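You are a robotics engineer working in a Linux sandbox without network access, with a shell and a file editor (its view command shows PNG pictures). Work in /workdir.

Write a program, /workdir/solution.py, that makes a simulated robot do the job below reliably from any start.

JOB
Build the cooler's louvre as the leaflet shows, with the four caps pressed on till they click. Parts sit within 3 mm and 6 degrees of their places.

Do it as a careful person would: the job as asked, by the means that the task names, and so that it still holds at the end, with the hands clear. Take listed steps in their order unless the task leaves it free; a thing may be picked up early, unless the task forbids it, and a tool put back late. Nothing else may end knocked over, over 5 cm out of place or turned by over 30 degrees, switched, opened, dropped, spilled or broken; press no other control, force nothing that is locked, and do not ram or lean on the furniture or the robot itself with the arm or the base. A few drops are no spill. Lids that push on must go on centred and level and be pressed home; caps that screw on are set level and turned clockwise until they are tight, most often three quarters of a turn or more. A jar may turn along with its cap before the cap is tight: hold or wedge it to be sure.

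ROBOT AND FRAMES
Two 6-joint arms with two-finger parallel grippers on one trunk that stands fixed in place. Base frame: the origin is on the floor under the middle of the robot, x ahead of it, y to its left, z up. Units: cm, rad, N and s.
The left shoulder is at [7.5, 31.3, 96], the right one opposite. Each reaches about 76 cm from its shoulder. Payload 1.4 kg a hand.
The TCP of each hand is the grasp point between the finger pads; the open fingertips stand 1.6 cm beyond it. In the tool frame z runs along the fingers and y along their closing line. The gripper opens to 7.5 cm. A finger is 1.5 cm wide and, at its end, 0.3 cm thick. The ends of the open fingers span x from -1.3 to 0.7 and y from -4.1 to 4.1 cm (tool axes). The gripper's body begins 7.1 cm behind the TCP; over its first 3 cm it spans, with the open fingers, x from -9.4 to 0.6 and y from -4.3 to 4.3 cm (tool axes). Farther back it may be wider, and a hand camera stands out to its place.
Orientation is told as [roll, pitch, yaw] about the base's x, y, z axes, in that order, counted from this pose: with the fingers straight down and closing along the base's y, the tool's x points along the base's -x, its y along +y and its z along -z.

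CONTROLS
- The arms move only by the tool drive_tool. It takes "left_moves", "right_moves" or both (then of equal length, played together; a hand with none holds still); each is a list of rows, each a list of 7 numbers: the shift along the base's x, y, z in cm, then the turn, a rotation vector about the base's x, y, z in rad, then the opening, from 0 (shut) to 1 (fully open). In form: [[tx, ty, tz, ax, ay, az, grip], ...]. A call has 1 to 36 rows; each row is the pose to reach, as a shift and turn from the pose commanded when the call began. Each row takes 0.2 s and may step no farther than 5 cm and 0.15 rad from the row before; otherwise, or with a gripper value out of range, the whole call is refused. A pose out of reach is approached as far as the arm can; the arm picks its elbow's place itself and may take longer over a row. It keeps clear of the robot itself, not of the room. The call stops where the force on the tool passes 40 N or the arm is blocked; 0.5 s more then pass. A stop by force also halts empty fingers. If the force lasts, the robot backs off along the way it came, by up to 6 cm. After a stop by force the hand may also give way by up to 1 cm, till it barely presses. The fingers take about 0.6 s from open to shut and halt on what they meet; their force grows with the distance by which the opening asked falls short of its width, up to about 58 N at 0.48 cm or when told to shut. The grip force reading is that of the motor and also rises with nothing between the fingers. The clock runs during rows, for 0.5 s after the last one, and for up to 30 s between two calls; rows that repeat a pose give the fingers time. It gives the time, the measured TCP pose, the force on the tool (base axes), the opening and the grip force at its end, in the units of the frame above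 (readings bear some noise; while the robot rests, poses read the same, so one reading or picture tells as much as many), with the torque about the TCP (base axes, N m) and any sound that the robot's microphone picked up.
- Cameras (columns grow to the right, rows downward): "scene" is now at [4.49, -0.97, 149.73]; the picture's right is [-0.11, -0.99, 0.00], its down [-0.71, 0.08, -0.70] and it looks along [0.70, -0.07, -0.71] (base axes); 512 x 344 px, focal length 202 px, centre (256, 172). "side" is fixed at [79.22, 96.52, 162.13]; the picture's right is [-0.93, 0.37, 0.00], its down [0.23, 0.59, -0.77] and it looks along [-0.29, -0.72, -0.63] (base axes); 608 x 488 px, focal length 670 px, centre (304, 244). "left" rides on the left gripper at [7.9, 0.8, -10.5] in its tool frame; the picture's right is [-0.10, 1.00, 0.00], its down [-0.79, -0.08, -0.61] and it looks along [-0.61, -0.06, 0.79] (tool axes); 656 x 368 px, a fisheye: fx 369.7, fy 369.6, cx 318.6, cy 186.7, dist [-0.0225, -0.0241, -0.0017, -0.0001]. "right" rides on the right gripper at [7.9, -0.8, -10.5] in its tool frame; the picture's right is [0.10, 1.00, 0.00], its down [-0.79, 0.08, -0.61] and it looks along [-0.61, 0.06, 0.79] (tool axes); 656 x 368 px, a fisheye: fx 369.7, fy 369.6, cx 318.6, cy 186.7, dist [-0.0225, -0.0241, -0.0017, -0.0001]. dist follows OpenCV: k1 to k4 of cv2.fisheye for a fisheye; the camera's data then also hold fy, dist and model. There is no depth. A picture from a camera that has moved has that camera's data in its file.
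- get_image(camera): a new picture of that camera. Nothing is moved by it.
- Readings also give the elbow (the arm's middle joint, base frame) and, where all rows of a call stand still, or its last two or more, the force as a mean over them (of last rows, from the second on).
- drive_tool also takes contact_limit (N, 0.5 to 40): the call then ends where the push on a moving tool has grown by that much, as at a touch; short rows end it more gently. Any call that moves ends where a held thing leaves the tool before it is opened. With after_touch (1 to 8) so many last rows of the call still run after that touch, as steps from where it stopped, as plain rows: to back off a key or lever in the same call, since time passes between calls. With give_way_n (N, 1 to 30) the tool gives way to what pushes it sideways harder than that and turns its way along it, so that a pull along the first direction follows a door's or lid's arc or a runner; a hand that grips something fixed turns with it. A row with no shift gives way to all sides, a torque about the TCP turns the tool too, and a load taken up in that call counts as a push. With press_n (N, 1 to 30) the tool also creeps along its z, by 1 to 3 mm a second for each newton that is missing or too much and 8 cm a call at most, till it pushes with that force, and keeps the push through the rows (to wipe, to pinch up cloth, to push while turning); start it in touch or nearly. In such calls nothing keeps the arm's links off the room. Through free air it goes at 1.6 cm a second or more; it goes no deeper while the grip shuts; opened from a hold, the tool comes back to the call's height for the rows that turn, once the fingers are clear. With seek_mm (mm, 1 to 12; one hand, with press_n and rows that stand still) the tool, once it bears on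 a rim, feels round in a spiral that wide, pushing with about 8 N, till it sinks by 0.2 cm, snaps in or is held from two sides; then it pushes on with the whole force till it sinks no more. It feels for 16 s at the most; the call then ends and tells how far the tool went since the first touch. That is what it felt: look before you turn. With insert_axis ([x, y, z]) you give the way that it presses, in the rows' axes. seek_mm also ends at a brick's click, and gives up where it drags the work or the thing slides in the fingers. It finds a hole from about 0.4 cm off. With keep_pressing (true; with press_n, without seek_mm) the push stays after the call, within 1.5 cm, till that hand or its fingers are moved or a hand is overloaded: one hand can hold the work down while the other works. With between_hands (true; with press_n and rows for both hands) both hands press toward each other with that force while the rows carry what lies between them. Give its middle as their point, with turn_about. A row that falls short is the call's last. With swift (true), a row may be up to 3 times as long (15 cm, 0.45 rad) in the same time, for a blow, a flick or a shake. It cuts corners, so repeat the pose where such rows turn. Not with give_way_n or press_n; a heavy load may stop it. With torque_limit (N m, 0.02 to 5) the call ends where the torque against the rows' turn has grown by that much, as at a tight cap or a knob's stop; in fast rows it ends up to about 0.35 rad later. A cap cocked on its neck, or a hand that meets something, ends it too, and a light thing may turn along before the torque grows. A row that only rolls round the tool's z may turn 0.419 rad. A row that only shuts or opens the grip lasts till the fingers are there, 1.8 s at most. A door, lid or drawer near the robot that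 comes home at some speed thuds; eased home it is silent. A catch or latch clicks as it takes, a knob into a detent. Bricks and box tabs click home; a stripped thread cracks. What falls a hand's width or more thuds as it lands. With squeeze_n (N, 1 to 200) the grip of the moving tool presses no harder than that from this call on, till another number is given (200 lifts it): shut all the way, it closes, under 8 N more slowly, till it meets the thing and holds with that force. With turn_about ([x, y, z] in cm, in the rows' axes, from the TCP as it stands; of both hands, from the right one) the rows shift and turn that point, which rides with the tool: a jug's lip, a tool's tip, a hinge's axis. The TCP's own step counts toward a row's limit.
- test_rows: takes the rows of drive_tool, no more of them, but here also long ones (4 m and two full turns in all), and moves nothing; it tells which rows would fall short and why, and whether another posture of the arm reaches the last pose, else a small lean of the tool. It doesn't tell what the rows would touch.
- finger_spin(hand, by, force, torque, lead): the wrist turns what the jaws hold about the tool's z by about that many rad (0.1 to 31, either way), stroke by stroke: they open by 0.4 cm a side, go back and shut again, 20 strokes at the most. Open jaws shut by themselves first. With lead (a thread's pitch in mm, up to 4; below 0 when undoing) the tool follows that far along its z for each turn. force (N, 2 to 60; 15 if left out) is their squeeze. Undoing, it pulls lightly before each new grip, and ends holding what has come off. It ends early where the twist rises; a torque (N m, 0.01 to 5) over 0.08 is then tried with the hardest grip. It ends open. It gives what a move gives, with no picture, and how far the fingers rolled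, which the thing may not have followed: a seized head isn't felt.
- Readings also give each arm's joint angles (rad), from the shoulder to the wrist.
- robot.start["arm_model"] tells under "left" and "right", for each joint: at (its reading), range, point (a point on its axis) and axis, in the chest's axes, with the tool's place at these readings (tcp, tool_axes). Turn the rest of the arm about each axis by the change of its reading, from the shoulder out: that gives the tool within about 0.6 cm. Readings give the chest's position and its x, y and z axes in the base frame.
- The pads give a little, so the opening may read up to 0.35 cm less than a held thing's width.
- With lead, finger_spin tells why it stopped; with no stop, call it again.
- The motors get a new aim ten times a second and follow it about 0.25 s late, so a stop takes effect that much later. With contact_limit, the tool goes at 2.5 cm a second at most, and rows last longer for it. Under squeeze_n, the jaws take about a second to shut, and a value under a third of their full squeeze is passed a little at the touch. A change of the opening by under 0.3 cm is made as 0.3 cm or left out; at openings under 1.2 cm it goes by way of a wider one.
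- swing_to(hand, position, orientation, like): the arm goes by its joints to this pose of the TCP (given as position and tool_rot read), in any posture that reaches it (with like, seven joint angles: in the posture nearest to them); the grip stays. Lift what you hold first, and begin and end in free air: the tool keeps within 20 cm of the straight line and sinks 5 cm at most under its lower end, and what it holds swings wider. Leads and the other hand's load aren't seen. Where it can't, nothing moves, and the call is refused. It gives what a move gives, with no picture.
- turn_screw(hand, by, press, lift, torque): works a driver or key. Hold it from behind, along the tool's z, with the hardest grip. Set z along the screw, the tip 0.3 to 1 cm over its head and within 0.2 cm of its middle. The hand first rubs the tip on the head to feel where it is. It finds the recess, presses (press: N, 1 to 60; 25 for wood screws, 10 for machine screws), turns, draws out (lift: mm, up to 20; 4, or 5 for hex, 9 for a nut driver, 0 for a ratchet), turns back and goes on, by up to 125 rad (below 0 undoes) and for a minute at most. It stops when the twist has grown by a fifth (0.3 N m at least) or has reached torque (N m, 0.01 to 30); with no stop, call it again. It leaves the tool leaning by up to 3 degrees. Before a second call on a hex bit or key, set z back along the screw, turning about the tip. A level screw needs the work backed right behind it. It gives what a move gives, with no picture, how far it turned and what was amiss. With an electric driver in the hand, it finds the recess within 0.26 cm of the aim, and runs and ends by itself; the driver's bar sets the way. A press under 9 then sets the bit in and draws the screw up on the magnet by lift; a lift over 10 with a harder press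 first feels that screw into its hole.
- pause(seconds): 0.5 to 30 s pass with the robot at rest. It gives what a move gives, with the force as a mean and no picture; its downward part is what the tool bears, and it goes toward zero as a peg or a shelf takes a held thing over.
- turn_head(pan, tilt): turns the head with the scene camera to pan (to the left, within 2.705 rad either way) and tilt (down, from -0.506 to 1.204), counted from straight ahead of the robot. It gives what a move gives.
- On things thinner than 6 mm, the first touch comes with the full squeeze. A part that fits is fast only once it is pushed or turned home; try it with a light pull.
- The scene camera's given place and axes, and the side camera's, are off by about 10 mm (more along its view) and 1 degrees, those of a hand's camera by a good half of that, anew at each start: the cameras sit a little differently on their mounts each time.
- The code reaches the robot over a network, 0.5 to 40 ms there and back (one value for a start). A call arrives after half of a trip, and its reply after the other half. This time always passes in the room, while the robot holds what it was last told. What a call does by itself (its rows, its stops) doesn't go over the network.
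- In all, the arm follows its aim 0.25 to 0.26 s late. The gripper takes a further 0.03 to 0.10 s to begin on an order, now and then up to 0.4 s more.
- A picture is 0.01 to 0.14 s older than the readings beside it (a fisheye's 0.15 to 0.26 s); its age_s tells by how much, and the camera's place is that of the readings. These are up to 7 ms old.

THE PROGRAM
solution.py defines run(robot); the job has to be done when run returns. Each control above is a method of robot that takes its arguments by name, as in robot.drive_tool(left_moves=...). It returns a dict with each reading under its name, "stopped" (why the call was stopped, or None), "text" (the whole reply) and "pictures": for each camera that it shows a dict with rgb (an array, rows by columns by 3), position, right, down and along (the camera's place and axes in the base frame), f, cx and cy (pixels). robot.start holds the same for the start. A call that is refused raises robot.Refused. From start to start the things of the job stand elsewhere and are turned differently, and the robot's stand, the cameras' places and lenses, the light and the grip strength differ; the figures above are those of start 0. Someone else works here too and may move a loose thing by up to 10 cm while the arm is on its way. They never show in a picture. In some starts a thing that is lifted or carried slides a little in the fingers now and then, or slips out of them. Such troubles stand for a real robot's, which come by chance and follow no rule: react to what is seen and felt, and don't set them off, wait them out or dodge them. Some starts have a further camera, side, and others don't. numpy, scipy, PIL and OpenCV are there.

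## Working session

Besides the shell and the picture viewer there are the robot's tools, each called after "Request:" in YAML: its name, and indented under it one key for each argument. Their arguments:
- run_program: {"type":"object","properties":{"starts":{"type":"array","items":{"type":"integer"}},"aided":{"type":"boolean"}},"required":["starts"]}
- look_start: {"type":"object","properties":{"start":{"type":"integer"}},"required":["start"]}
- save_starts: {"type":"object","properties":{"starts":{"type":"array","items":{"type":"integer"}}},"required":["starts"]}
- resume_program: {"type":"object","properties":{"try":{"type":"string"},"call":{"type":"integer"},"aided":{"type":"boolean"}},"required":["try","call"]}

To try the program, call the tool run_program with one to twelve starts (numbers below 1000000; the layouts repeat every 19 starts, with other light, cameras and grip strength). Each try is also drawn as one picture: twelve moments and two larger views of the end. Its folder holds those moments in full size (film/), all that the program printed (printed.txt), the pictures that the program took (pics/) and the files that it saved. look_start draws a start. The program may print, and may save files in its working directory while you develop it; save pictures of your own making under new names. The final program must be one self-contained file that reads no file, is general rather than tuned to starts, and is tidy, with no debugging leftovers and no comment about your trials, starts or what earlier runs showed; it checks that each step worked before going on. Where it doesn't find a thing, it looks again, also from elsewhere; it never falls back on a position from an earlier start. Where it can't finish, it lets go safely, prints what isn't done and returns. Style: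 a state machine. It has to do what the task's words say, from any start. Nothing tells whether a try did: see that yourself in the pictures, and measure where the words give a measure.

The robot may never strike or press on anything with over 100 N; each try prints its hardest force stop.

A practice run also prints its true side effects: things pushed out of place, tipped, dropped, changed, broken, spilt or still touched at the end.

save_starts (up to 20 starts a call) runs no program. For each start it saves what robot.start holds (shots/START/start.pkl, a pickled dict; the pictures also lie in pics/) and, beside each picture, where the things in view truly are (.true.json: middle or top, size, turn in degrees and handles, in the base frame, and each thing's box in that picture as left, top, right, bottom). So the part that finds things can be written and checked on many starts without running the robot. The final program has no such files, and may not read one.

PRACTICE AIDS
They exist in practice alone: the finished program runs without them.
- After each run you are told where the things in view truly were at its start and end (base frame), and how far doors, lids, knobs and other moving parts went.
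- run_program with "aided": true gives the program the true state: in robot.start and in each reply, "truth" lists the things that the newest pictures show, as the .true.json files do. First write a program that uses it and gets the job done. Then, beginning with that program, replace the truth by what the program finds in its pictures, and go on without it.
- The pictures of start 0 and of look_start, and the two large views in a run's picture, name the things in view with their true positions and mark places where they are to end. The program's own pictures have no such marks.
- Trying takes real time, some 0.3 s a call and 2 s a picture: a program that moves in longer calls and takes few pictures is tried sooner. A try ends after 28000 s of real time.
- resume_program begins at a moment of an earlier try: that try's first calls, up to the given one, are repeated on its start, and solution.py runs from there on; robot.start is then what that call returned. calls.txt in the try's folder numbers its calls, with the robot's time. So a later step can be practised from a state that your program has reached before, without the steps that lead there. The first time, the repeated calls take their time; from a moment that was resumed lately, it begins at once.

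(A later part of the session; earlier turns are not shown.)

```bash
cd /workdir; cat src/e_kin.py src/f_parts.py src/g_hand.py
```

```text
# ---------------------------------------------------------------- kinematics of an arm

BASES = {"left": np.array([6.0, 30.0, 96.0]), "right": np.array([6.0, -30.0, 96.0])}
SHOULDER, UPPER, FORE, LINK = 2.0, 26.4, np.hypot(24.5, 6.0), 7.4
WRIST_TO_TCP = np.array([4.4, 0.0, 16.63])
# Joints: heading, shoulder, elbow (0 is straight), wrist pitch, wrist yaw, roll.
LOWEST = np.array([-2.5, -1.536, 0.0, -1.296, -1.536, -2.059])
HIGHEST = np.array([2.5, 2.059, 2.8, 1.776, 1.536, 2.059])


def about(axis, angles):
    """Rotations about a coordinate axis, one for each angle."""
    i, j = (axis + 1) % 3, (axis + 2) % 3
    rot = np.zeros(np.shape(angles) + (3, 3))
    rot[..., axis, axis] = 1
    rot[..., i, i] = rot[..., j, j] = np.cos(angles)
    rot[..., j, i] = np.sin(angles)
    rot[..., i, j] = -rot[..., j, i]
    return rot


def poses(positions, rots):
    T = np.zeros(np.shape(rots)[:-2] + (4, 4))
    T[..., :3, :3], T[..., :3, 3], T[..., 3, 3] = rots, positions, 1
    return T


def skeleton(side, joints):
    """The places of shoulder, elbow and the two wrist joints."""
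    slopes = np.cumsum(joints[..., 1:4], -1)
    lengths = np.array([UPPER, FORE, LINK])
    out, up = (np.insert(np.cumsum(lengths * f(slopes), -1), 0, 0, -1) for f in (np.sin, np.cos))
    heading = joints[..., :1]
    return BASES[side] + np.stack([(out + SHOULDER) * np.cos(heading), (out + SHOULDER) * np.sin(heading), up], -1)


def forward(side, joints):
    q = np.moveaxis(joints, -1, 0)
    rots = about(2, q[0]) @ about(1, q[1] + q[2] + q[3] - np.pi) @ about(0, q[4]) @ about(2, q[5]) @ DOWN
    return poses(skeleton(side, joints)[..., 3, :] + rots @ WRIST_TO_TCP, rots)


def inverse(side, T, bend=0.0):
    """The joints for tool poses, with at least that bend of the elbow, and the arm's reach to spare in cm."""
    wrist = T[..., :3, 3] - T[..., :3, :3] @ WRIST_TO_TCP - BASES[side]
    heading = np.arctan2(wrist[..., 1], wrist[..., 0])
    M = about(2, -heading) @ T[..., :3, :3] @ DOWN
    pitch = np.arctan2(M[..., 0, 2], M[..., 2, 2])
    out = np.hypot(wrist[..., 0], wrist[..., 1]) - SHOULDER + LINK * np.sin(pitch)
    up = wrist[..., 2] + LINK * np.cos(pitch)
    distance = np.hypot(out, up)
    elbow = np.arccos(np.clip((distance ** 2 - UPPER ** 2 - FORE ** 2) / (2 * UPPER * FORE), -1, np.cos(bend)))
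    shoulder = np.arctan2(out, up) - np.arctan2(FORE * np.sin(elbow), UPPER + FORE * np.cos(elbow))
    joints = np.stack([heading, shoulder, elbow, pitch + np.pi - shoulder - elbow,
                       -np.arcsin(np.clip(M[..., 1, 2], -1, 1)), np.arctan2(M[..., 1, 0], M[..., 1, 1])], -1)
    return joints, UPPER + FORE - distance


def jacobian(side, joints):
    """Shift (cm) and turn of the tool in the base's axes per radian of each joint, a row a joint."""
    T = forward(side, joints)
    return np.array([change(T, moved) / 1e-5 for moved in forward(side, joints + 1e-5 * np.eye(6))])


# ---------------------------------------------------------------- the parts (cm, each from the middle of its foot)

SIDES = (1, -1)
SLOTS = (np.arange(8) - 3.5) * 2.8      # the vanes' places along the frame
RAIL, RAIL_TOP = 7.5, 3.9               # the rails' middle lines, across the frame, and their height
POST, POST_TOP = 12.2, 6.1              # the posts' places along the rails, and their height
PIN = 2.6                               # the height of a vane's pins over its foot
BOARD = 0.6                             # the jig's board under the frame
TABLE_GUESS = 74.0                      # where the search for the frame begins
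HALF_TURN = level((0, 0, 0), np.pi)


class Kind:
    """A sort of thing: shape and colour for pictures, boxes to keep clear of, and its foot's height at rest."""

    def __init__(self, name, shape, colour, boxes, foot):
        self.name, self.shape, self.colour, self.foot = name, shape, colour, foot
        boxes = np.sort(np.array(boxes, float), axis=1)
        self.middles, self.halves = boxes.mean(1), (boxes[:, 1] - boxes[:, 0]) / 2
        self.hull = box(boxes[:, 0].min(0), boxes[:, 1].max(0))
        self.axis = np.eye(3)[np.argmax(self.hull[-1] - self.hull[0])]
        self.sight_points = grid(*(a + (b - a) * np.array([0, 0.04, 0.15, 0.5, 0.85, 0.96, 1] if b - a > 6 else [0, 1])
                                   for a, b in zip(*self.hull[[0, -1]])))
        self.skin = np.vstack([grid(*(np.linspace(a, b, int((b - a) / 2.5) + 2) for a, b in zip(*ends)))
                               for ends in boxes])

    def distance(self, points):
        out = np.abs(points[:, None] - self.middles) - self.halves
        return (np.linalg.norm(np.maximum(out, 0), axis=2) + np.minimum(out.max(2), 0)).min(1)


def frame_kind():
    blocks, rods = [], []
    boxes = [((-15.0, -9.8, -BOARD), (15.0, 9.8, 0.0))]
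    for s in SIDES:
        blocks.append(box((-13.4, s * 6.8, 0), (13.4, s * 8.2, 3.1)))
        for a, b in zip(np.r_[-13.4, SLOTS + 0.31], np.r_[SLOTS - 0.31, 13.4]):
            first = [(a, RAIL_TOP)] if a == -13.4 else [(a, RAIL_TOP - 0.2), (a + 0.2, RAIL_TOP)]
            last = [(b, RAIL_TOP)] if b == 13.4 else [(b, RAIL_TOP - 0.2), (b - 0.2, RAIL_TOP)]
            blocks.append(prism([(a, 3.1), (b, 3.1)] + first + last, 1, s * 6.8, s * 8.2))
        blocks.append(box((s * 12.4, -6.8, 0), (s * 13.4, 6.8, 3.5)))
        rods += [((t * POST, s * RAIL, RAIL_TOP), (t * POST, s * RAIL, POST_TOP - 0.12), 0.275) for t in SIDES]
        boxes += [((-13.4, s * 6.8, 0), (13.4, s * 8.2, RAIL_TOP)), ((s * 12.4, -8.2, 0), (s * 13.4, 8.2, 3.5)),
                  ((-15.0, s * 8.2, 0), (15.0, s * 9.8, 1.1)), ((s * 13.4, -9.8, 0), (s * 15.0, 9.8, 1.1))]
        boxes += [((t * POST - 0.3, s * RAIL - 0.3, 0), (t * POST + 0.3, s * RAIL + 0.3, POST_TOP)) for t in SIDES]
    return Kind("frame", Shape(blocks, rods, pitch=0.25), "grey", boxes, BOARD)


def vane_kind():
    blocks = [box((-0.15, -6.62, 0), (0.15, 6.62, 1.8))]
    blocks += [prism([(s * 0.7, 1.8), (s * 6.62, 1.8), (s * 6.62, 3.4), (s * 0.9, 3.4), (s * 0.7, 3.2)], 0, -0.15, 0.15)
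               for s in SIDES]
    rods = [((0, s * 6.62, PIN), (0, s * 8.1, PIN), 0.27) for s in SIDES]
    boxes = [((-0.15, -6.6, 0), (0.15, 6.6, 3.4)), ((-0.25, -8.1, 2.35), (0.25, 8.1, 2.85))]
    return Kind("vane", Shape(blocks, rods, pitch=0.15), "cream", boxes, 0.6)


def link_kind():
    body, knob = ((-10.8, -0.6, 0), (10.8, 0.6, 2.0)), ((-0.95, -0.55, 2.0), (0.95, 0.55, 4.2))
    blocks = [box((-10.8, -0.6, 0.8), body[1]), box(*knob)]
    blocks += [box((a, -0.6, 0), (b, 0.6, 0.8)) for a, b in zip(np.r_[-10.8, SLOTS + 0.2], np.r_[SLOTS - 0.2, 10.8])]
    return Kind("link bar", Shape(blocks), "orange", [body, knob], 0.0)


def strip_kind():
    body = (-13.0, -0.7, 0), (13.0, 0.7, 1.0)
    shape = Shape([box((-12.985, -0.685, 0.015), (12.985, 0.685, 0.985))], rings=[((s * POST, 0, 1.0), EZ, 0.32) for s in SIDES], pitch=0.12)
    shape.core = grid(span(12, 1.0), [0.0], [0.5])
    return Kind("keeper strip", shape, "blue", [body], 1.2)


FRAME, VANE, LINK_BAR, STRIP = frame_kind(), vane_kind(), link_kind(), strip_kind()
CAP = Kind("cap", Shape([], [((0, 0, 0), (0, 0, 1.43), 0.8)], pitch=0.1), "black",
           [((-0.75, -0.75, 0), (0.75, 0.75, 1.6))], 0.0)
LOUVRE = Kind("louvre", None, None, [((-13.4, -8.2, 0), (13.4, 8.2, 5.2))], BOARD)
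STAND = Kind("vane stand", None, None, [((-11.5, -5.0, 0), (11.5, 5.0, 1.5))], 0.0)
REST = Kind("strip rest", None, None,
            [((s * 6.5, -4.5, 0), (s * 7.5, 4.5, 1.2)) for s in SIDES] + [((-7, -0.5, 0), (7, 0.5, 1.2))], 0.0)


# ---------------------------------------------------------------- the gripper (tool axes)

FULL = 7.5                              # the widest opening
# A finger's cross-sections: z, how far it reaches back along x, and its thickness.
FINGER = np.array([(1.6, -0.6, 0.15), (1.3, -1.3, 0.2), (-1.04, -2.94, 0.62), (-5.13, -5.8, 2.32), (-6.0, -6.4, 2.32)])
FRONT = 0.68
FINGER_SHAPES = [Shape([np.vstack([box((back, 0, z), (FRONT, s * thick, z)) for z, back, thick in sections])
                        for sections in (FINGER[:3], FINGER[2:])], pitch=9) for s in SIDES]
CARRIAGE_SHAPE = Shape([box((-9.4, -6.2, -9.0), (0.75, 6.2, -5.9))], pitch=9)
BODY_SHAPE = Shape([], [((-4.4, 0, -8.0), (-4.4, 0, -22.0), 4.2), ((0, 0, -12.0), (9.0, 0, -10.5), 1.3)], pitch=9)


def finger_edges(width):
    """The edges of the fingers that their own camera sees plainly."""
    lines = [((FRONT, 0.2, 1.28), (FRONT, 0.58, -0.83), 16), ((FRONT, 0.72, -1.286), (FRONT, 2.066, -4.516), 24),
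             ((FRONT, 0.045, 1.6), (FRONT, 0.1, 1.6), 2)]
    if width > 3:
        lines.append(((-1.7, 0.006, 0.76), (-4.783, 0.048, -3.72), 24))
    return Wire([((a + EY * width / 2) * [1, s, 1], (b + EY * width / 2) * [1, s, 1], n)
                 for a, b, n in lines for s in SIDES])


# ---------------------------------------------------------------- an arm with its gripper and camera

RUN_UP = np.array([0.022, 0.03, 0.024, -0.034, -0.034, 0.026])       # more than friction and backlash take up
# A way's last rows: the share of the run-up still to go, and the share of the descent made.
ENDING = np.array([[1, 1, 0.65, 0.35, 0.15, 0.04, 0, 0, 0, 0, 0, 0], [0, 0, 0, 0, 0.1, 0.25, 0.45, 0.65, 0.8, 0.92, 1, 1]])
STIFFNESS = np.array([80.0, 80.0, 80.0, 15.0, 15.0, 15.0])           # N m per radian


class ArmModel:
    """How the true arms depart from their readings, learnt from sightings of the frame.

    For each arm: six joint offsets, two sags and a shift; for both: the trunk's shift and turn."""

    MEAN = [0, 0.003, -0.015, 0.02, 0, 0, 0.008, 0.003, 0, 0, 0]
    SIGMA = [0.015, 0.012, 0.02, 0.03, 0.03, 0.06, 0.008, 0.01, 0.25, 0.25, 0.25]
    PLAY = np.array([0.15, 0.15, 0.15, 0.008, 0.008, 0.008])         # what the model leaves over

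    def __init__(self):
        self.x = np.r_[self.MEAN, self.MEAN, np.zeros(4)]
        self.doubt = np.diag(np.r_[self.SIGMA, self.SIGMA, 4, 4, 2, 0.06] ** 2)

    @staticmethod
    def _terms(side, joints, x):
        own = x[:11] if side == "left" else x[11:22]
        lean = np.sin(np.cumsum(joints[..., 1:4], -1))
        offsets = own[:6] + 0 * joints
        offsets[..., 1] += own[6] * (lean @ [1.0, 0.7, 0.2] - 1.2)
        offsets[..., 3] += own[7] * lean[..., 2]
        return offsets, level(x[22:25] + own[8:], x[25])

    def pose_at(self, side, joints, x=None):
        """The tool's true poses for these readings of the joints."""
        offsets, trunk = self._terms(side, joints, self.x if x is None else x)
        return trunk @ forward(side, joints + offsets)

    def bones(self, side, joints):
        offsets, trunk = self._terms(side, joints, self.x)
        return apply(trunk, skeleton(side, joints + offsets))

    def joints_for(self, side, T):
        """The joints' readings for true poses, and the room to spare in cm (negative out of reach)."""
        joints, spare = inverse(side, inv(self._terms(side, np.zeros(6), self.x)[1]) @ T)
        joints = joints - self._terms(side, joints, self.x)[0]
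        room = np.minimum(joints - LOWEST, HIGHEST - joints)[..., [0, 1, 3, 4, 5]].min(-1)
        return joints, np.minimum(spare, 25 * (room - 0.04))

    def learn(self, side, joints, T, covariance):
        """Takes in that the tool truly stood at T at these readings."""
        x = self.x
        for _ in range(2):
            back = inv(self.pose_at(side, joints, x))
            rates = np.array([step_of(back @ self.pose_at(side, joints, x + 1e-5 * e)) for e in np.eye(len(x))]).T / 1e-5
            spread = rates @ self.doubt @ rates.T + covariance + np.diag(self.PLAY ** 2)
            gain = self.doubt @ rates.T @ np.linalg.inv(spread)
            x = self.x + gain @ (step_of(back @ T) + rates @ (x - self.x))
        self.x = x
        self.doubt += np.diag((0.02 * np.r_[self.SIGMA, self.SIGMA, np.zeros(4)]) ** 2) - gain @ rates @ self.doubt


def gripper_sights(picture, T, width):
    """A gripper as things that hide, with T the tool's pose in the camera's axes."""
    fingers = [Sight(picture, shape, T @ pose(EY * s * width / 2), False, 0.1) for s, shape in zip(SIDES, FINGER_SHAPES)]
    return fingers + [Sight(picture, CARRIAGE_SHAPE, T, False, 0.1)]


class View:
    """A picture with the joints, the tool's pose and the opening that go with it."""

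    def __init__(self, hand, data):
        self.hand, self.picture = hand, Picture(data)
        self.joints, self.tool, self.width = hand.joints, hand.T, hand.width
        self._free = None

    @property
    def camera(self):
        return self.tool @ self.hand.mount

    def gripper(self):
        """The camera's own gripper, as things that hide."""
        return gripper_sights(self.picture, inv(self.hand.mount), self.width)

    def free(self, pixels):
        """Whether pixels lie in the picture and beside the gripper."""
        if self._free is None:
            size = self.picture.size
            rays = 30 * self.picture.rays(grid(np.arange(2, size[1], 4), np.arange(2, size[0], 4))[:, ::-1])
            self._free = np.float32(~np.any([s.hides(rays, 0.2) for s in self.gripper()], 0)).reshape(size[::-1] // 4)
        return (self.picture.sample(self._free, (pixels - 2) / 4) > 0.99) & self.picture.inside(pixels)


class Hand:
    """T is the tool's true pose as best known; aim is the pose that the robot was last told."""

    def __init__(self, robot, side, model):
        self.robot, self.side, self.model = robot, side, model
        self.residual, self.lag = np.eye(4), np.zeros(6)
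        self.opening, self.load, self.parked = FULL, None, False
        self.take(robot.start)
        self.aim = self.read
        data = robot.start["pictures"][side]
        axes = Rotation.from_matrix(np.transpose([data["right"], data["down"], data["along"]])).as_matrix()
        self.mount = inv(self.read) @ pose(data["position"], axes)
        self.first_view = View(self, data)

    def take(self, reply):
        def reading(name):
            return np.array(reply[f"{self.side}_{name}"])

        self.reply = reply
        self.read = pose(reading("position"), Rotation.from_euler("xyz", reading("tool_rot")).as_matrix() @ DOWN)
        self.joints = inverse(self.side, self.read)[0]
        self.width = float(reading("width"))
        self.force = reading("mean force" if f"{self.side}_mean force" in reply else "wrist_force")

    # ------------------------------------------------------------ readings against truth

    def pose_at(self, joints):
        return self.model.pose_at(self.side, joints)

    def joints_for(self, T):
        return self.model.joints_for(self.side, T)

    @property
    def T(self):
        return self.pose_at(self.joints) @ self.residual

    def calibrate(self, views):
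        """Finds the camera's place on the hand from the fingers' edges."""
        wires = [finger_edges(view.width) for view in views]

        def scene(x):
            return [Sight(view.picture, wire, inv(self.mount @ nudge(x))) for view, wire in zip(views, wires)]

        x = np.zeros(6)
        for steps, blur in ((((1.6, 0.16), (1.2, 0.12), (2.4, 0.4)), 3.0), (((0.3, 0.05), (0.2, 0.04), (0.6, 0.15)), 0.8)):
            offsets = grid(*(span(*s) for s in steps), [0], [0], [0])
            x = x + offsets[np.argmax(search(scene, x, offsets, blur))]
        fit = Fit(scene, [0.6, 0.6, 1.0, 0.008, 0.008, 0.008], x, reaches=(6, 5, 4, 3, 2, 2))
        if fit.quality > 0.35:
            self.mount = self.mount @ nudge(fit.x)
        return fit.quality

    # ------------------------------------------------------------ pictures

    def view(self):
        return View(self, self.robot.get_image(camera=self.side)["pictures"][self.side])

    # ------------------------------------------------------------ moving

    def play(self, rows, openings=None, **options):
        """Sends poses as rows; False if the robot stopped short."""
        openings = np.broadcast_to(self.opening if openings is None else openings, len(rows))
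        for first in range(0, len(rows), 36):
            part = slice(first, first + 36)
            moves = [[*change(self.aim, T).tolist(), float(w / FULL)] for T, w in zip(rows[part], openings[part])]
            self.take(self.robot.drive_tool(**{f"{self.side}_moves": moves}, **options))
            self.aim, self.opening = rows[part][-1], float(openings[part][-1])
            if self.reply["stopped"] or "out of reach" in self.reply["text"]:
                note("STOP", self.side, self.reply["stopped"], self.reply["text"][:150])  #D
                self.aim = self.read
                return False
        return True

    def _aim_for(self, T):
        """The joints to ask for, so that the tool truly comes to rest at T."""
        read = forward(self.side, self.joints_for(T @ inv(self.residual))[0])
        return np.clip(inverse(self.side, changed(read, self.lag), 0.13)[0], LOWEST + 0.01, HIGHEST - 0.01)

    def _rows(self, stations, pace):
        """Rows from the present aim through joint stations, easing in and out, pace cm a row at most."""
        stations = np.vstack([inverse(self.side, self.aim)[0], stations])
        dense = np.vstack([np.linspace(a, b, 12, endpoint=False) for a, b in zip(stations, stations[1:])] + [stations[-1]])
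        T = forward(self.side, dense)
        steps = np.maximum(np.linalg.norm(np.diff(T[:, :3, 3], axis=0), axis=1),
                           25 * np.linalg.norm(np.diff(T[:, :3, :3], axis=0), axis=(1, 2))) + 1e-6
        way = np.r_[0, np.cumsum(steps)]
        count = int(way[-1] / pace) + 1
        speed = np.minimum(1, (np.minimum(np.arange(count + 2), np.arange(count + 2)[::-1]) + 1) / 2.5)
        marks = np.cumsum(speed) / speed.sum() * way[-1]
        return np.array([np.interp(marks, way, column) for column in dense.T]).T

    def settle(self, T, via=(), opening=None, drop=0.0):
        """Goes to T by way of joint stations, the last `drop` cm straight down. Every joint ends its way in
        the same sense each time, so that friction and backlash leave the same lag, which is allowed for.
        An arm that is blocked goes back the way it came."""
        top, goal = self._aim_for(shifted(T, drop * EZ)), self._aim_for(T)
        if drop and self.T[2, 3] < T[2, 3] + drop - 0.3:
            via = [top]
        behind, down = ENDING[:, :None if drop else 7]
        ending = np.clip(top - np.outer(behind, RUN_UP) + np.outer(down, goal - top), LOWEST + 0.005, HIGHEST - 0.005)
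        way = np.vstack([self.joints, self._rows([*via, ending[0]], 4.0), ending[1:]])
        done = self.play(forward(self.side, way[1:]), opening)
        if not done and (self.reply["stopped"] or "would meet" in self.reply["text"]):
            reached = np.argmin(np.linalg.norm(way - self.joints, axis=1))
            self.play(forward(self.side, self._rows(way[max(reached - 1, 0)::-1], 3.0)))
        lag = change(self.read, self.aim)
        if done and np.linalg.norm(lag[:3]) < 1.6:
            news = lag - self.lag
            self.lag = self.lag + news * (1.0 if np.linalg.norm(news[:3]) > 0.45 else 0.45)
        return done

    def home(self, T, points, tolerance, drop):
        """Settles at T again and again, till the readings put the points (tool axes) close enough."""
        for attempt in range(8):
            self.settle(T, drop=drop)
            miss = np.abs(apply(self.T, points) - apply(T, points)).max(0)
            if miss[:2].max() < tolerance * (1 + attempt / 8) and miss[2] < 0.18:
                break
        note("home", attempt + 1, miss)  #D

    def press(self, force):
        """Asks each joint for as much more as it gives under that downward force (N)."""
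        joints = inverse(self.side, self.aim)[0]
        more = jacobian(self.side, self.joints)[:, 2] * -force / 100 / STIFFNESS
        count = int(abs(force) / 2.5) + 1
        return self.play(forward(self.side, joints + np.outer(np.minimum(np.arange(1, count + 3) / count, 1), more)))

    def slide(self, T, pace=0.5, opening=None):
        """Goes to T in a straight line."""
        start = self.aim
        step = change(start, forward(self.side, self._aim_for(T)))
        count = int(max(np.linalg.norm(step[:3]), 30 * np.linalg.norm(step[3:])) / pace) + 1
        return self.play([changed(start, step * min(1, k / count)) for k in range(1, count + 2)], opening)

    def follow(self, T):
        """Goes straight to T in short steps, each allowing for the lag that the last one left; False if it is held up."""
        start, step = self.T, change(self.T, T)
        count = int(np.linalg.norm(step[:3]) / 0.7) + 1
        for k in range(1, count + 1):
            if not self.slide(changed(start, step * k / count), 0.3) or np.linalg.norm(change(self.read, self.aim)[:3]) > 2.5:
                return False
            self.lag = change(self.read, self.aim)
        return True

    def grip(self, opening, **options):
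        return self.play([self.aim] * 2, opening, **options)
```

```bash
cd /workdir; cat src/h_world.py src/i_find.py
```

```text
# ---------------------------------------------------------------- what is where

CAMERA_SIGMA = np.array([0.3, 0.3, 0.3, 0.012, 0.012, 0.012])
AT_REST = np.array([0.4, 0.4, 0.08, 0.006, 0.006, 0.02])
IN_HAND = np.array([0.15, 0.15, 0.15, 0.03, 0.03, 0.03])
CAP_IN_HAND = np.array([0.15, 0.15, 0.15, 0.012, 0.012, 0.012])
LANDMARK = {FRAME: 1.0, VANE: 0.2, LINK_BAR: 0.3, STRIP: 0.5, CAP: 0.3}       # how far a seated part is trusted


class Thing:
    """T is its pose; while a hand holds it, grip is its pose in the tool's axes."""

    def __init__(self, kind, T, place=None):
        self.kind, self._T, self.place = kind, T, place
        self.hand = self.grip = None
        self.misses = 0

    @property
    def T(self):
        return self.hand.T @ self.grip if self.hand else self._T

    @T.setter
    def T(self, T):
        if self.hand:
            self.grip = inv(self.hand.T) @ T
        self._T = T

    @property
    def seated(self):
        return getattr(self.place, "seat", False)

    def held_by(self, hand):
        T = self.T
        if self.hand:
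            self.hand.load = None
        self.hand = hand
        if hand:
            hand.load = self
        self.T = T


class Observation:
    """Fits the frame and the loose things (thing: sigma) to pictures that were taken together."""

    def __init__(self, world, views, loose, anchored=True, wide=1.0):
        self.world, self.views, self.loose = world, views, list(loose)
        self.shown = [t for t in world.things if t.kind.shape] + [t for t in loose if t not in world.things]
        self.poses = {thing: thing.T for thing in self.shown}
        self.landmarks = [t for t in self.shown if t is world.frame or t.seated and t not in loose]
        self.tools = {hand: hand.T for hand in world.hands}
        sigmas = [CAMERA_SIGMA * wide] * len(views) + [np.array(s, float) for s in loose.values()]
        if any(thing.kind is CAP for thing in loose):
            sigmas[len(views):] = [s * [1, 1, 1, 1, 1, 1e-3 if t.kind is CAP else 1] for t, s in loose.items()]
        self.sigma = np.concatenate(sigmas)
        x = np.zeros(len(self.sigma))
        self.anchors = set()
        for n in range(len(views) if anchored and world.frame else 0):
            x = self._anchor(x, n)
        for n, thing in enumerate(self.loose, len(views)):
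            sigma = self._block(n)
            if not (self.anchors or thing.hand):
                sigma[6 * n:6 * n + 6] = np.hypot(sigmas[n], CAMERA_SIGMA * wide)
            x = home_in(lambda y: self.scene(y, {(v, thing) for v in views}), x, sigma)
        used = self.anchors | {(view, thing) for view in views for thing in loose}
        self.fit = Fit(lambda y: self.scene(y, used), self.sigma, x)
        for n, thing in enumerate(self.loose, len(views)):
            shift = self._lengthwise(thing) if len(views) > 1 and thing.kind is not CAP else 0
            if np.linalg.norm(shift) > 0.12:
                x = self.fit.x.copy()
                x[6 * n:6 * n + 3] += shift
                self.sigma[6 * n:6 * n + 3] += 2 * np.abs(shift)
                self.fit = Fit(lambda y: self.scene(y, used), self.sigma, x)
        self.x = self.fit.x

    def _lengthwise(self, thing):
        """How far along its length a long thing lies from its fit, as told by its ends."""
        shifts = span(1.8, 0.04)
        score = sum(sight.ends_score(self.fit.sights, thing.kind.axis, shifts) for sight in self.sights_of(thing))
        plain = score.max() > 1.15 * score[len(shifts) // 2] + 6
        return plain * shifts[np.argmax(score)] * thing.kind.axis

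    def sights_of(self, thing):
        return [sight for sight in self.fit.sights if sight.used and sight.key[1] is thing]

    def _block(self, n):
        return self.sigma * (np.arange(len(self.sigma)) // 6 == n)

    def _anchor(self, x, n):
        """Sets one camera by the frame and what sits in it, if enough of them shows."""
        used = {(self.views[n], thing) for thing in self.landmarks}
        sights = self.scene(x, used)
        if sum(len(sight.outline(sights)[0]) for sight in sights if sight.used) < 90:
            return x
        block = np.eye(len(x))[6 * n:6 * n + 6]
        rest, best = x - block.T @ block @ x, None
        for scale in (1, 3):
            found = home_in(lambda y: self.scene(y, used), x, self._block(n) * scale, 4000 * scale)
            fit = Fit(lambda y: self.scene(rest + y @ block, used), self.sigma[:6] * scale, block @ found, (5, 4, 3))
            best = max(fit, best or fit, key=lambda fit: fit.quality)
            if best.quality > 0.58:
                break
        if best.quality < 0.42:
            return x
        self.anchors |= used
        return rest + best.x @ block

    def tool(self, view, x=None):
        n = self.views.index(view)
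        return view.tool @ nudge((self.x if x is None else x)[6 * n:6 * n + 6])

    def pose(self, thing, x=None):
        x = self.x if x is None else x
        T = self.poses[thing]
        for view in self.views:
            if thing.hand is view.hand:
                T = self.tool(view, x) @ thing.grip
        if thing in self.loose:
            n = len(self.views) + self.loose.index(thing)
            T = T @ nudge(x[6 * n:6 * n + 6])
        return T

    def scene(self, x, used):
        sights = []
        placed = {thing: self.pose(thing, x) for thing in self.shown}
        tools = {**self.tools, **{view.hand: self.tool(view, x) for view in self.views}}
        for view in self.views:
            back = inv(self.tool(view, x) @ view.hand.mount)
            for thing, T in placed.items():
                look = (None, LANDMARK[thing.kind]) if thing in self.landmarks else (thing.kind.colour, 1.0)
                sights.append(Sight(view.picture, thing.kind.shape, back @ T, (view, thing) in used, 0.03, *look))
                sights[-1].key = view, thing
            sights += view.gripper()
            other = self.world.other(view.hand)
            if view.joints is view.hand.joints:
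                sights += gripper_sights(view.picture, back @ tools[other], other.width)
                sights.append(Sight(view.picture, BODY_SHAPE, back @ tools[other], False, 0.2))
        return sights

    def seen(self, thing, views=None):
        """The share of a thing's visible edges that were found, and how many edge points are visible."""
        pick = [getattr(s, "key", None) in [(view, thing) for view in views or self.views] for s in self.fit.sights]
        count = self.fit.count[pick].sum()
        return self.fit.match[pick] @ self.fit.count[pick] / max(count, 1), count

    def colour(self, thing, halo=0.0):
        """How well the thing's inside shows its colour; with halo, a ring of that radius about its middle."""
        values = [[]]
        for sight in self.sights_of(thing):
            points = sight.shape.core
            if halo:
                middle = points.mean(0)
                points = Shape.circle(middle, inv(sight.T)[:3, 3] - middle, halo, np.arange(24) * np.pi / 12)[0]
            points = points[sight.in_view(points, self.fit.sights)]
            if len(points):
                values.append(sight.picture.sample(sight.picture.likeness(thing.kind.colour), sight.pixels(points)))
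        values = np.concatenate(values)
        return values.mean() if len(values) else 0.0

    def shows(self, thing):
        """Whether the thing is plainly there where it was fitted: by edges and colour, or, as colours
        tell little in shade, by its edges alone if it was expected there."""
        quality, points = self.seen(thing)
        contrast = self.colour(thing) - (2.5 * self.colour(thing, 1.8) if thing.kind is CAP else 0)
        return points > 25 and (quality > 0.45 and contrast > 0.4 or quality > 0.55 and thing in self.world.things)

    def adopt(self, things=None):
        """Takes the fitted poses as the truth about the hands and these things."""
        found = {thing: self.pose(thing) for thing in (self.loose if things is None else things)}
        for n, view in enumerate(self.views):
            hand, T = view.hand, self.tool(view)
            if self.seen(self.world.frame, [view])[1] > 150 and self.seen(self.world.frame, [view])[0] > 0.45:
                hand.model.learn(hand.side, view.joints, T, self.fit.covariance[6 * n:6 * n + 6, 6 * n:6 * n + 6])
            if view.joints is hand.joints:
                hand.residual = inv(hand.pose_at(hand.joints)) @ T
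        for thing, T in found.items():
            thing.T = T


class World:
    def __init__(self, robot):
        model = ArmModel()
        self.hands = [Hand(robot, side, model) for side in ("left", "right")]
        self.things, self.lost, self.frame, self.bench = [], [], None, None

    @property
    def table(self):
        return self.frame.T[2, 3] - BOARD

    def all(self, kind):
        return [thing for thing in self.things if thing.kind is kind]

    def other(self, hand):
        return self.hands[hand is self.hands[0]]

    def resting(self, kind, place, yaw):
        return level([place[0], place[1], self.table + kind.foot], yaw)


# ---------------------------------------------------------------- finding things on the table

CELL = 0.4
MAP_X, MAP_Y = np.arange(22, 88, CELL), np.arange(-80, 76, CELL)
FRAME_BLOCK = Shape([box((-13.7, -8.5, 0), (13.7, 8.5, 4.2))], pitch=9)
ROUGH = np.array([0.8, 0.8, 0.25, 0.01, 0.01, 0.04])


def top_view(views, colour, height, frame=None):
    """The pictures' likeness to a colour, laid on a level plane, and which cells they show (past the frame, if given)."""
    cells = grid(MAP_X, MAP_Y, [height]).reshape(len(MAP_X), len(MAP_Y), 3)
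    total, weight = np.zeros((2,) + cells.shape[:2], np.float32)
    for view in views:
        seen = apply(inv(view.camera), cells)
        pixels = view.picture.project(seen)
        shown = (view.free(pixels) & (seen[..., 2] > 1)) * (30 / np.linalg.norm(seen, axis=-1)) ** 3
        if frame:
            back = inv(frame.T)
            shown *= ~FRAME_BLOCK.hides(apply(back, view.camera[:3, 3]), apply(back, cells.reshape(-1, 3)), 0.0).reshape(shown.shape)
        total += shown * view.picture.sample(view.picture.likeness(colour), pixels)
        weight += shown
    return total / np.maximum(weight, 1e-6), np.float32(weight > 0.03)


def on_map(image, points):
    cells = np.round((points[..., :2] - [MAP_X[0], MAP_Y[0]]) / CELL).astype(int)
    i, j = np.moveaxis(np.clip(cells, 0, np.array(image.shape) - 1), -1, 0)
    return image[i, j]


def mean_under(image, kernel):
    return cv2.filter2D(image, -1, np.float32(kernel / np.abs(kernel).sum()), borderType=cv2.BORDER_CONSTANT)


def peaks(score, size, step, count, least):
    """The best places and turns by score(u, v), a map for a window whose cells lie at (u, v)."""
    steps, yaws = span(size, CELL), np.arange(0, np.pi, step)
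    scores = [score(*(grid(steps, steps) @ turn(EZ * yaw)[:2, :2]).T.reshape(2, len(steps), -1)) for yaw in yaws]
    best, which = np.max(scores, 0), np.argmax(scores, 0)
    tops = np.argwhere((best == ndimage.maximum_filter(best, 7)) & (best > least))
    return [(np.array([MAP_X[i], MAP_Y[j]]), yaws[which[i, j]]) for i, j in tops[np.argsort(-best[tuple(tops.T)])[:count]]]


def patches(views, colour, height, half, count, wall=99.0, rim=(1.0, 2.4), step=3 * DEG, within=1):
    """The likeliest places and turns of a rectangle (half sizes) that stands out from a rim around it."""
    likeness, shown = top_view(views, colour, height)

    def score(u, v):
        out = np.maximum(np.abs(u) - half[0], np.abs(v) - half[1])
        apart = np.maximum(out, -out - wall)
        inner, outer = (mean_under(likeness * shown, mask) * (1 + slack) / (mean_under(shown, mask) + slack)
                        for mask, slack in ((1.0 * (apart <= 0), 0.5), (1.0 * (apart > rim[0]) * (apart < rim[1]), 0.05)))
        return (inner - outer) * within

    return peaks(score, np.hypot(*half) + rim[1], step, count, 0.15)


class Bench:
    """Maps of the table top: how far each cell lies within its edge, and how high the leaflet stands there."""

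    def __init__(self, world, views):
        def largest(mask):
            labels = ndimage.label(mask)[0]
            return labels == np.argmax(np.bincount(labels.ravel(), minlength=2)[1:]) + 1

        def rounded(mask, operation, size):
            disc = cv2.getStructuringElement(cv2.MORPH_ELLIPSE, (int(size / CELL) | 1,) * 2)
            return cv2.morphologyEx(np.uint8(mask), operation, disc) > 0

        self.away = world.frame.T[:3, 1] * np.sign(world.frame.T[0, 1])
        wood = np.prod(top_view(views, "wood", world.table), 0)
        white = np.prod(top_view(views, "white", world.table, world.frame), 0)
        cells = grid(MAP_X, MAP_Y, [world.table]).reshape(len(MAP_X), len(MAP_Y), 3)
        along, across, _ = np.moveaxis(apply(inv(world.frame.T), cells), -1, 0)
        behind = (across * np.sign(world.frame.T[0, 1]) > 10) & (np.abs(along) < 45)
        card = largest(rounded(rounded(white > 0.5, cv2.MORPH_CLOSE, 3) & behind, cv2.MORPH_OPEN, 5))
        card = rounded(card, cv2.MORPH_CLOSE, 15)
        self.leaflet = (ndimage.distance_transform_edt(~card) - ndimage.distance_transform_edt(card)) * CELL
        jig = (np.abs(along) < 16) & (np.abs(across - 2 * np.sign(world.frame.T[0, 1])) < 13)
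        top = rounded(rounded(wood > 0.4, cv2.MORPH_OPEN, 1.5) | jig | card, cv2.MORPH_CLOSE, 7)
        self.inside = ndimage.distance_transform_edt(largest(ndimage.binary_fill_holes(top))) * CELL

    def off_leaflet(self, points, table):
        """About the distance of points from the leaflet, which leans away from its foot."""
        return on_map(self.leaflet, points - 0.3 * (points[..., 2:] - table) * self.away)


def best_views(world, views, kind, T, count):
    """The views that show most of a thing there, and largest."""
    def worth(view):
        seen = apply(inv(view.camera) @ T, kind.skin)
        free = view.free(view.picture.project(seen)) & (seen[:, 2] > 1)
        for thing in world.things:
            if thing.kind.shape and thing.kind is not kind and free.any():
                free[free] = ~Sight(view.picture, thing.kind.shape, inv(view.camera) @ thing.T).hides(seen[free])
        return free.mean() ** 2 / np.linalg.norm(seen.mean(0))

    worths = np.array([worth(view) for view in views])
    return [views[n] for n in np.argsort(-worths)[:count] if worths[n] > 0.3 * worths.max()]


def match(view, kind, members, guess, sigma, tries):
    """Fits a rigid group of things of one kind to a picture; gives the fit and the group's pose."""
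    hidden = view.gripper()

    def scene(x):
        T = inv(view.camera) @ guess @ nudge(x)
        return [Sight(view.picture, kind.shape, T @ member) for member in members] + hidden

    fit = Fit(scene, 2 * sigma, home_in(scene, np.zeros(6), sigma, tries), reaches=(8, 6, 5, 4, 3, 2, 2, 1.5))
    return fit, guess @ nudge(fit.x)


def find_frame(world, views):
    """Looks for the frame in one hand's pictures, and sets that arm's model by it."""
    height = world.table if world.frame else TABLE_GUESS
    sigma = np.array([1.2, 1.2, 1.0, 0.04, 0.04, 0.04])
    for place, yaw in patches(views, "grey", height + 2.5, (13.4, 8.6), 6, wall=2.6, rim=(1.2, 3.0)):
        guess = level([*place, height + BOARD], yaw)
        for view in best_views(world, views, FRAME, guess, 2):
            fit, T = match(view, FRAME, [np.eye(4)], guess, sigma, 20000)
            if fit.count[0] < 300 or fit.quality < 0.58:
                continue
            if world.frame is None:
                world.frame = Thing(FRAME, level(T[:3, 3], wrap(yaw_of(T) + np.pi / 2, np.pi) - np.pi / 2))
                world.things.append(world.frame)
            if T[:3, 0] @ world.frame.T[:3, 0] < 0:
                T = T @ HALF_TURN
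            view.hand.model.learn(view.hand.side, view.joints, world.frame.T @ inv(T) @ view.tool, np.zeros((6, 6)))
            return True
    return False


def anchor(world, views):
    """Sets each picture's place by the frame where it shows, else by the arm's model."""
    for view in views:
        view.tool = view.hand.pose_at(view.joints)
        seen = Observation(world, [view], {})
        seen.adopt()
        view.tool = seen.tool(view)


def find_vanes(world, views, slots):
    """The pose of the stand, which holds vanes at those of its slots; None if it is not seen."""
    members = [pose([SLOTS[k], 0, 0]) for k in slots]
    middle, half = SLOTS[slots].mean(), np.ptp(SLOTS[slots]) / 2 + 1.4
    white = np.prod(top_view(views, "cream", world.table + 3.2), 0)

    def stripes(u, v):
        window = (np.abs(u) < half) * (np.abs(v) < 6.6)
        waves = (mean_under(white, window * f(2 * np.pi * u / 2.8)) for f in (np.cos, np.sin))
        return np.hypot(*waves) * (world.bench.leaflet > 3)

    def fitted(view, guess, scale):
        fit, T = match(view, VANE, members, guess, scale * np.array([1.0, 0.8, 0.25, 0.01, 0.01, 0.05]), int(3000 * scale))
        return fit.match.sum() / len(slots) * (fit.count.sum() > 80 * len(slots)), T

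    for place, yaw in peaks(stripes, np.hypot(half, 6.6), 3 * DEG, 5, 0.02):
        guess = world.resting(VANE, place, yaw) @ pose([-middle, 0, 0])
        for view in best_views(world, views, STAND, guess, 2):
            quality, T = fitted(view, guess, 1.0)
            while quality > 0.35:
                beside = max((fitted(view, T @ pose([s * 2.8, 0, 0]), 0.15) for s in SIDES), key=lambda found: found[0])
                if beside[0] <= quality:
                    break
                quality, T = beside
            if quality > 0.55:
                return world.resting(STAND, T[:3, 3], yaw_of(T))
    return None


def find_loose(world, views, kind, count):
    """Up to count things of a kind that stand on the table and are not yet known, the plainest first."""
    within = (world.bench.inside > 0.8) & (world.bench.leaflet > -0.5)
    if kind is CAP:
        places = [p for view in views for p in patches([view], "black", world.table + 0.8, (0.7, 0.7), 12, step=4, within=within)]
    else:
        places = patches(views, kind.colour, world.table + kind.foot + 1.0, (kind.hull[-1, 0], 0.9), count + 4, within=within)
    found, tried = {}, []
    for place, yaw in places:
        thing = Thing(kind, world.resting(kind, place, yaw))
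        if any(np.linalg.norm(place - p) < 0.8 for p in tried) or not plausible(world, thing, list(found)):
            continue
        tried.append(place)
        chosen = best_views(world, views, kind, thing.T, 3 if kind is CAP else 2)
        if len(chosen) < (2 if kind is CAP else 1):
            continue
        seen = Observation(world, chosen, {thing: ROUGH}, anchored=False, wide=0.4)
        T = seen.pose(thing)
        thing.T = world.resting(kind, T[:3, 3], yaw_of(T))
        quality, points = seen.seen(thing)
        refuted = sum(t.kind is kind and np.linalg.norm((t.T - T)[:3, 3]) < 1.5 for t in world.lost)
        if seen.shows(thing) and points > 100 and refuted < 3 and plausible(world, thing, list(found)):
            found[thing] = quality + 0.3 * seen.colour(thing) - 0.2 * refuted
            thing.note = (round(quality, 2), points, round(seen.colour(thing), 2), round(seen.colour(thing, 1.8), 2))  #D
    return sorted(found, key=found.get, reverse=True)[:count]


def plausible(world, thing, others):
    """Whether a thing would be within the arms' range and in nothing else."""
    middle = thing.kind.hull.mean(0)
    if min(np.linalg.norm(thing.T[:2, 3] - base[:2]) for base in BASES.values()) > 80:
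        return False
    spine = apply(thing.T, middle * np.array([[1, 1, 1], [1, 1, 1.8]]))
    return all(other.kind.distance(apply(inv(other.T), spine)).min() > 0.45
               for other in world.things + others if other.kind is not REST)
```

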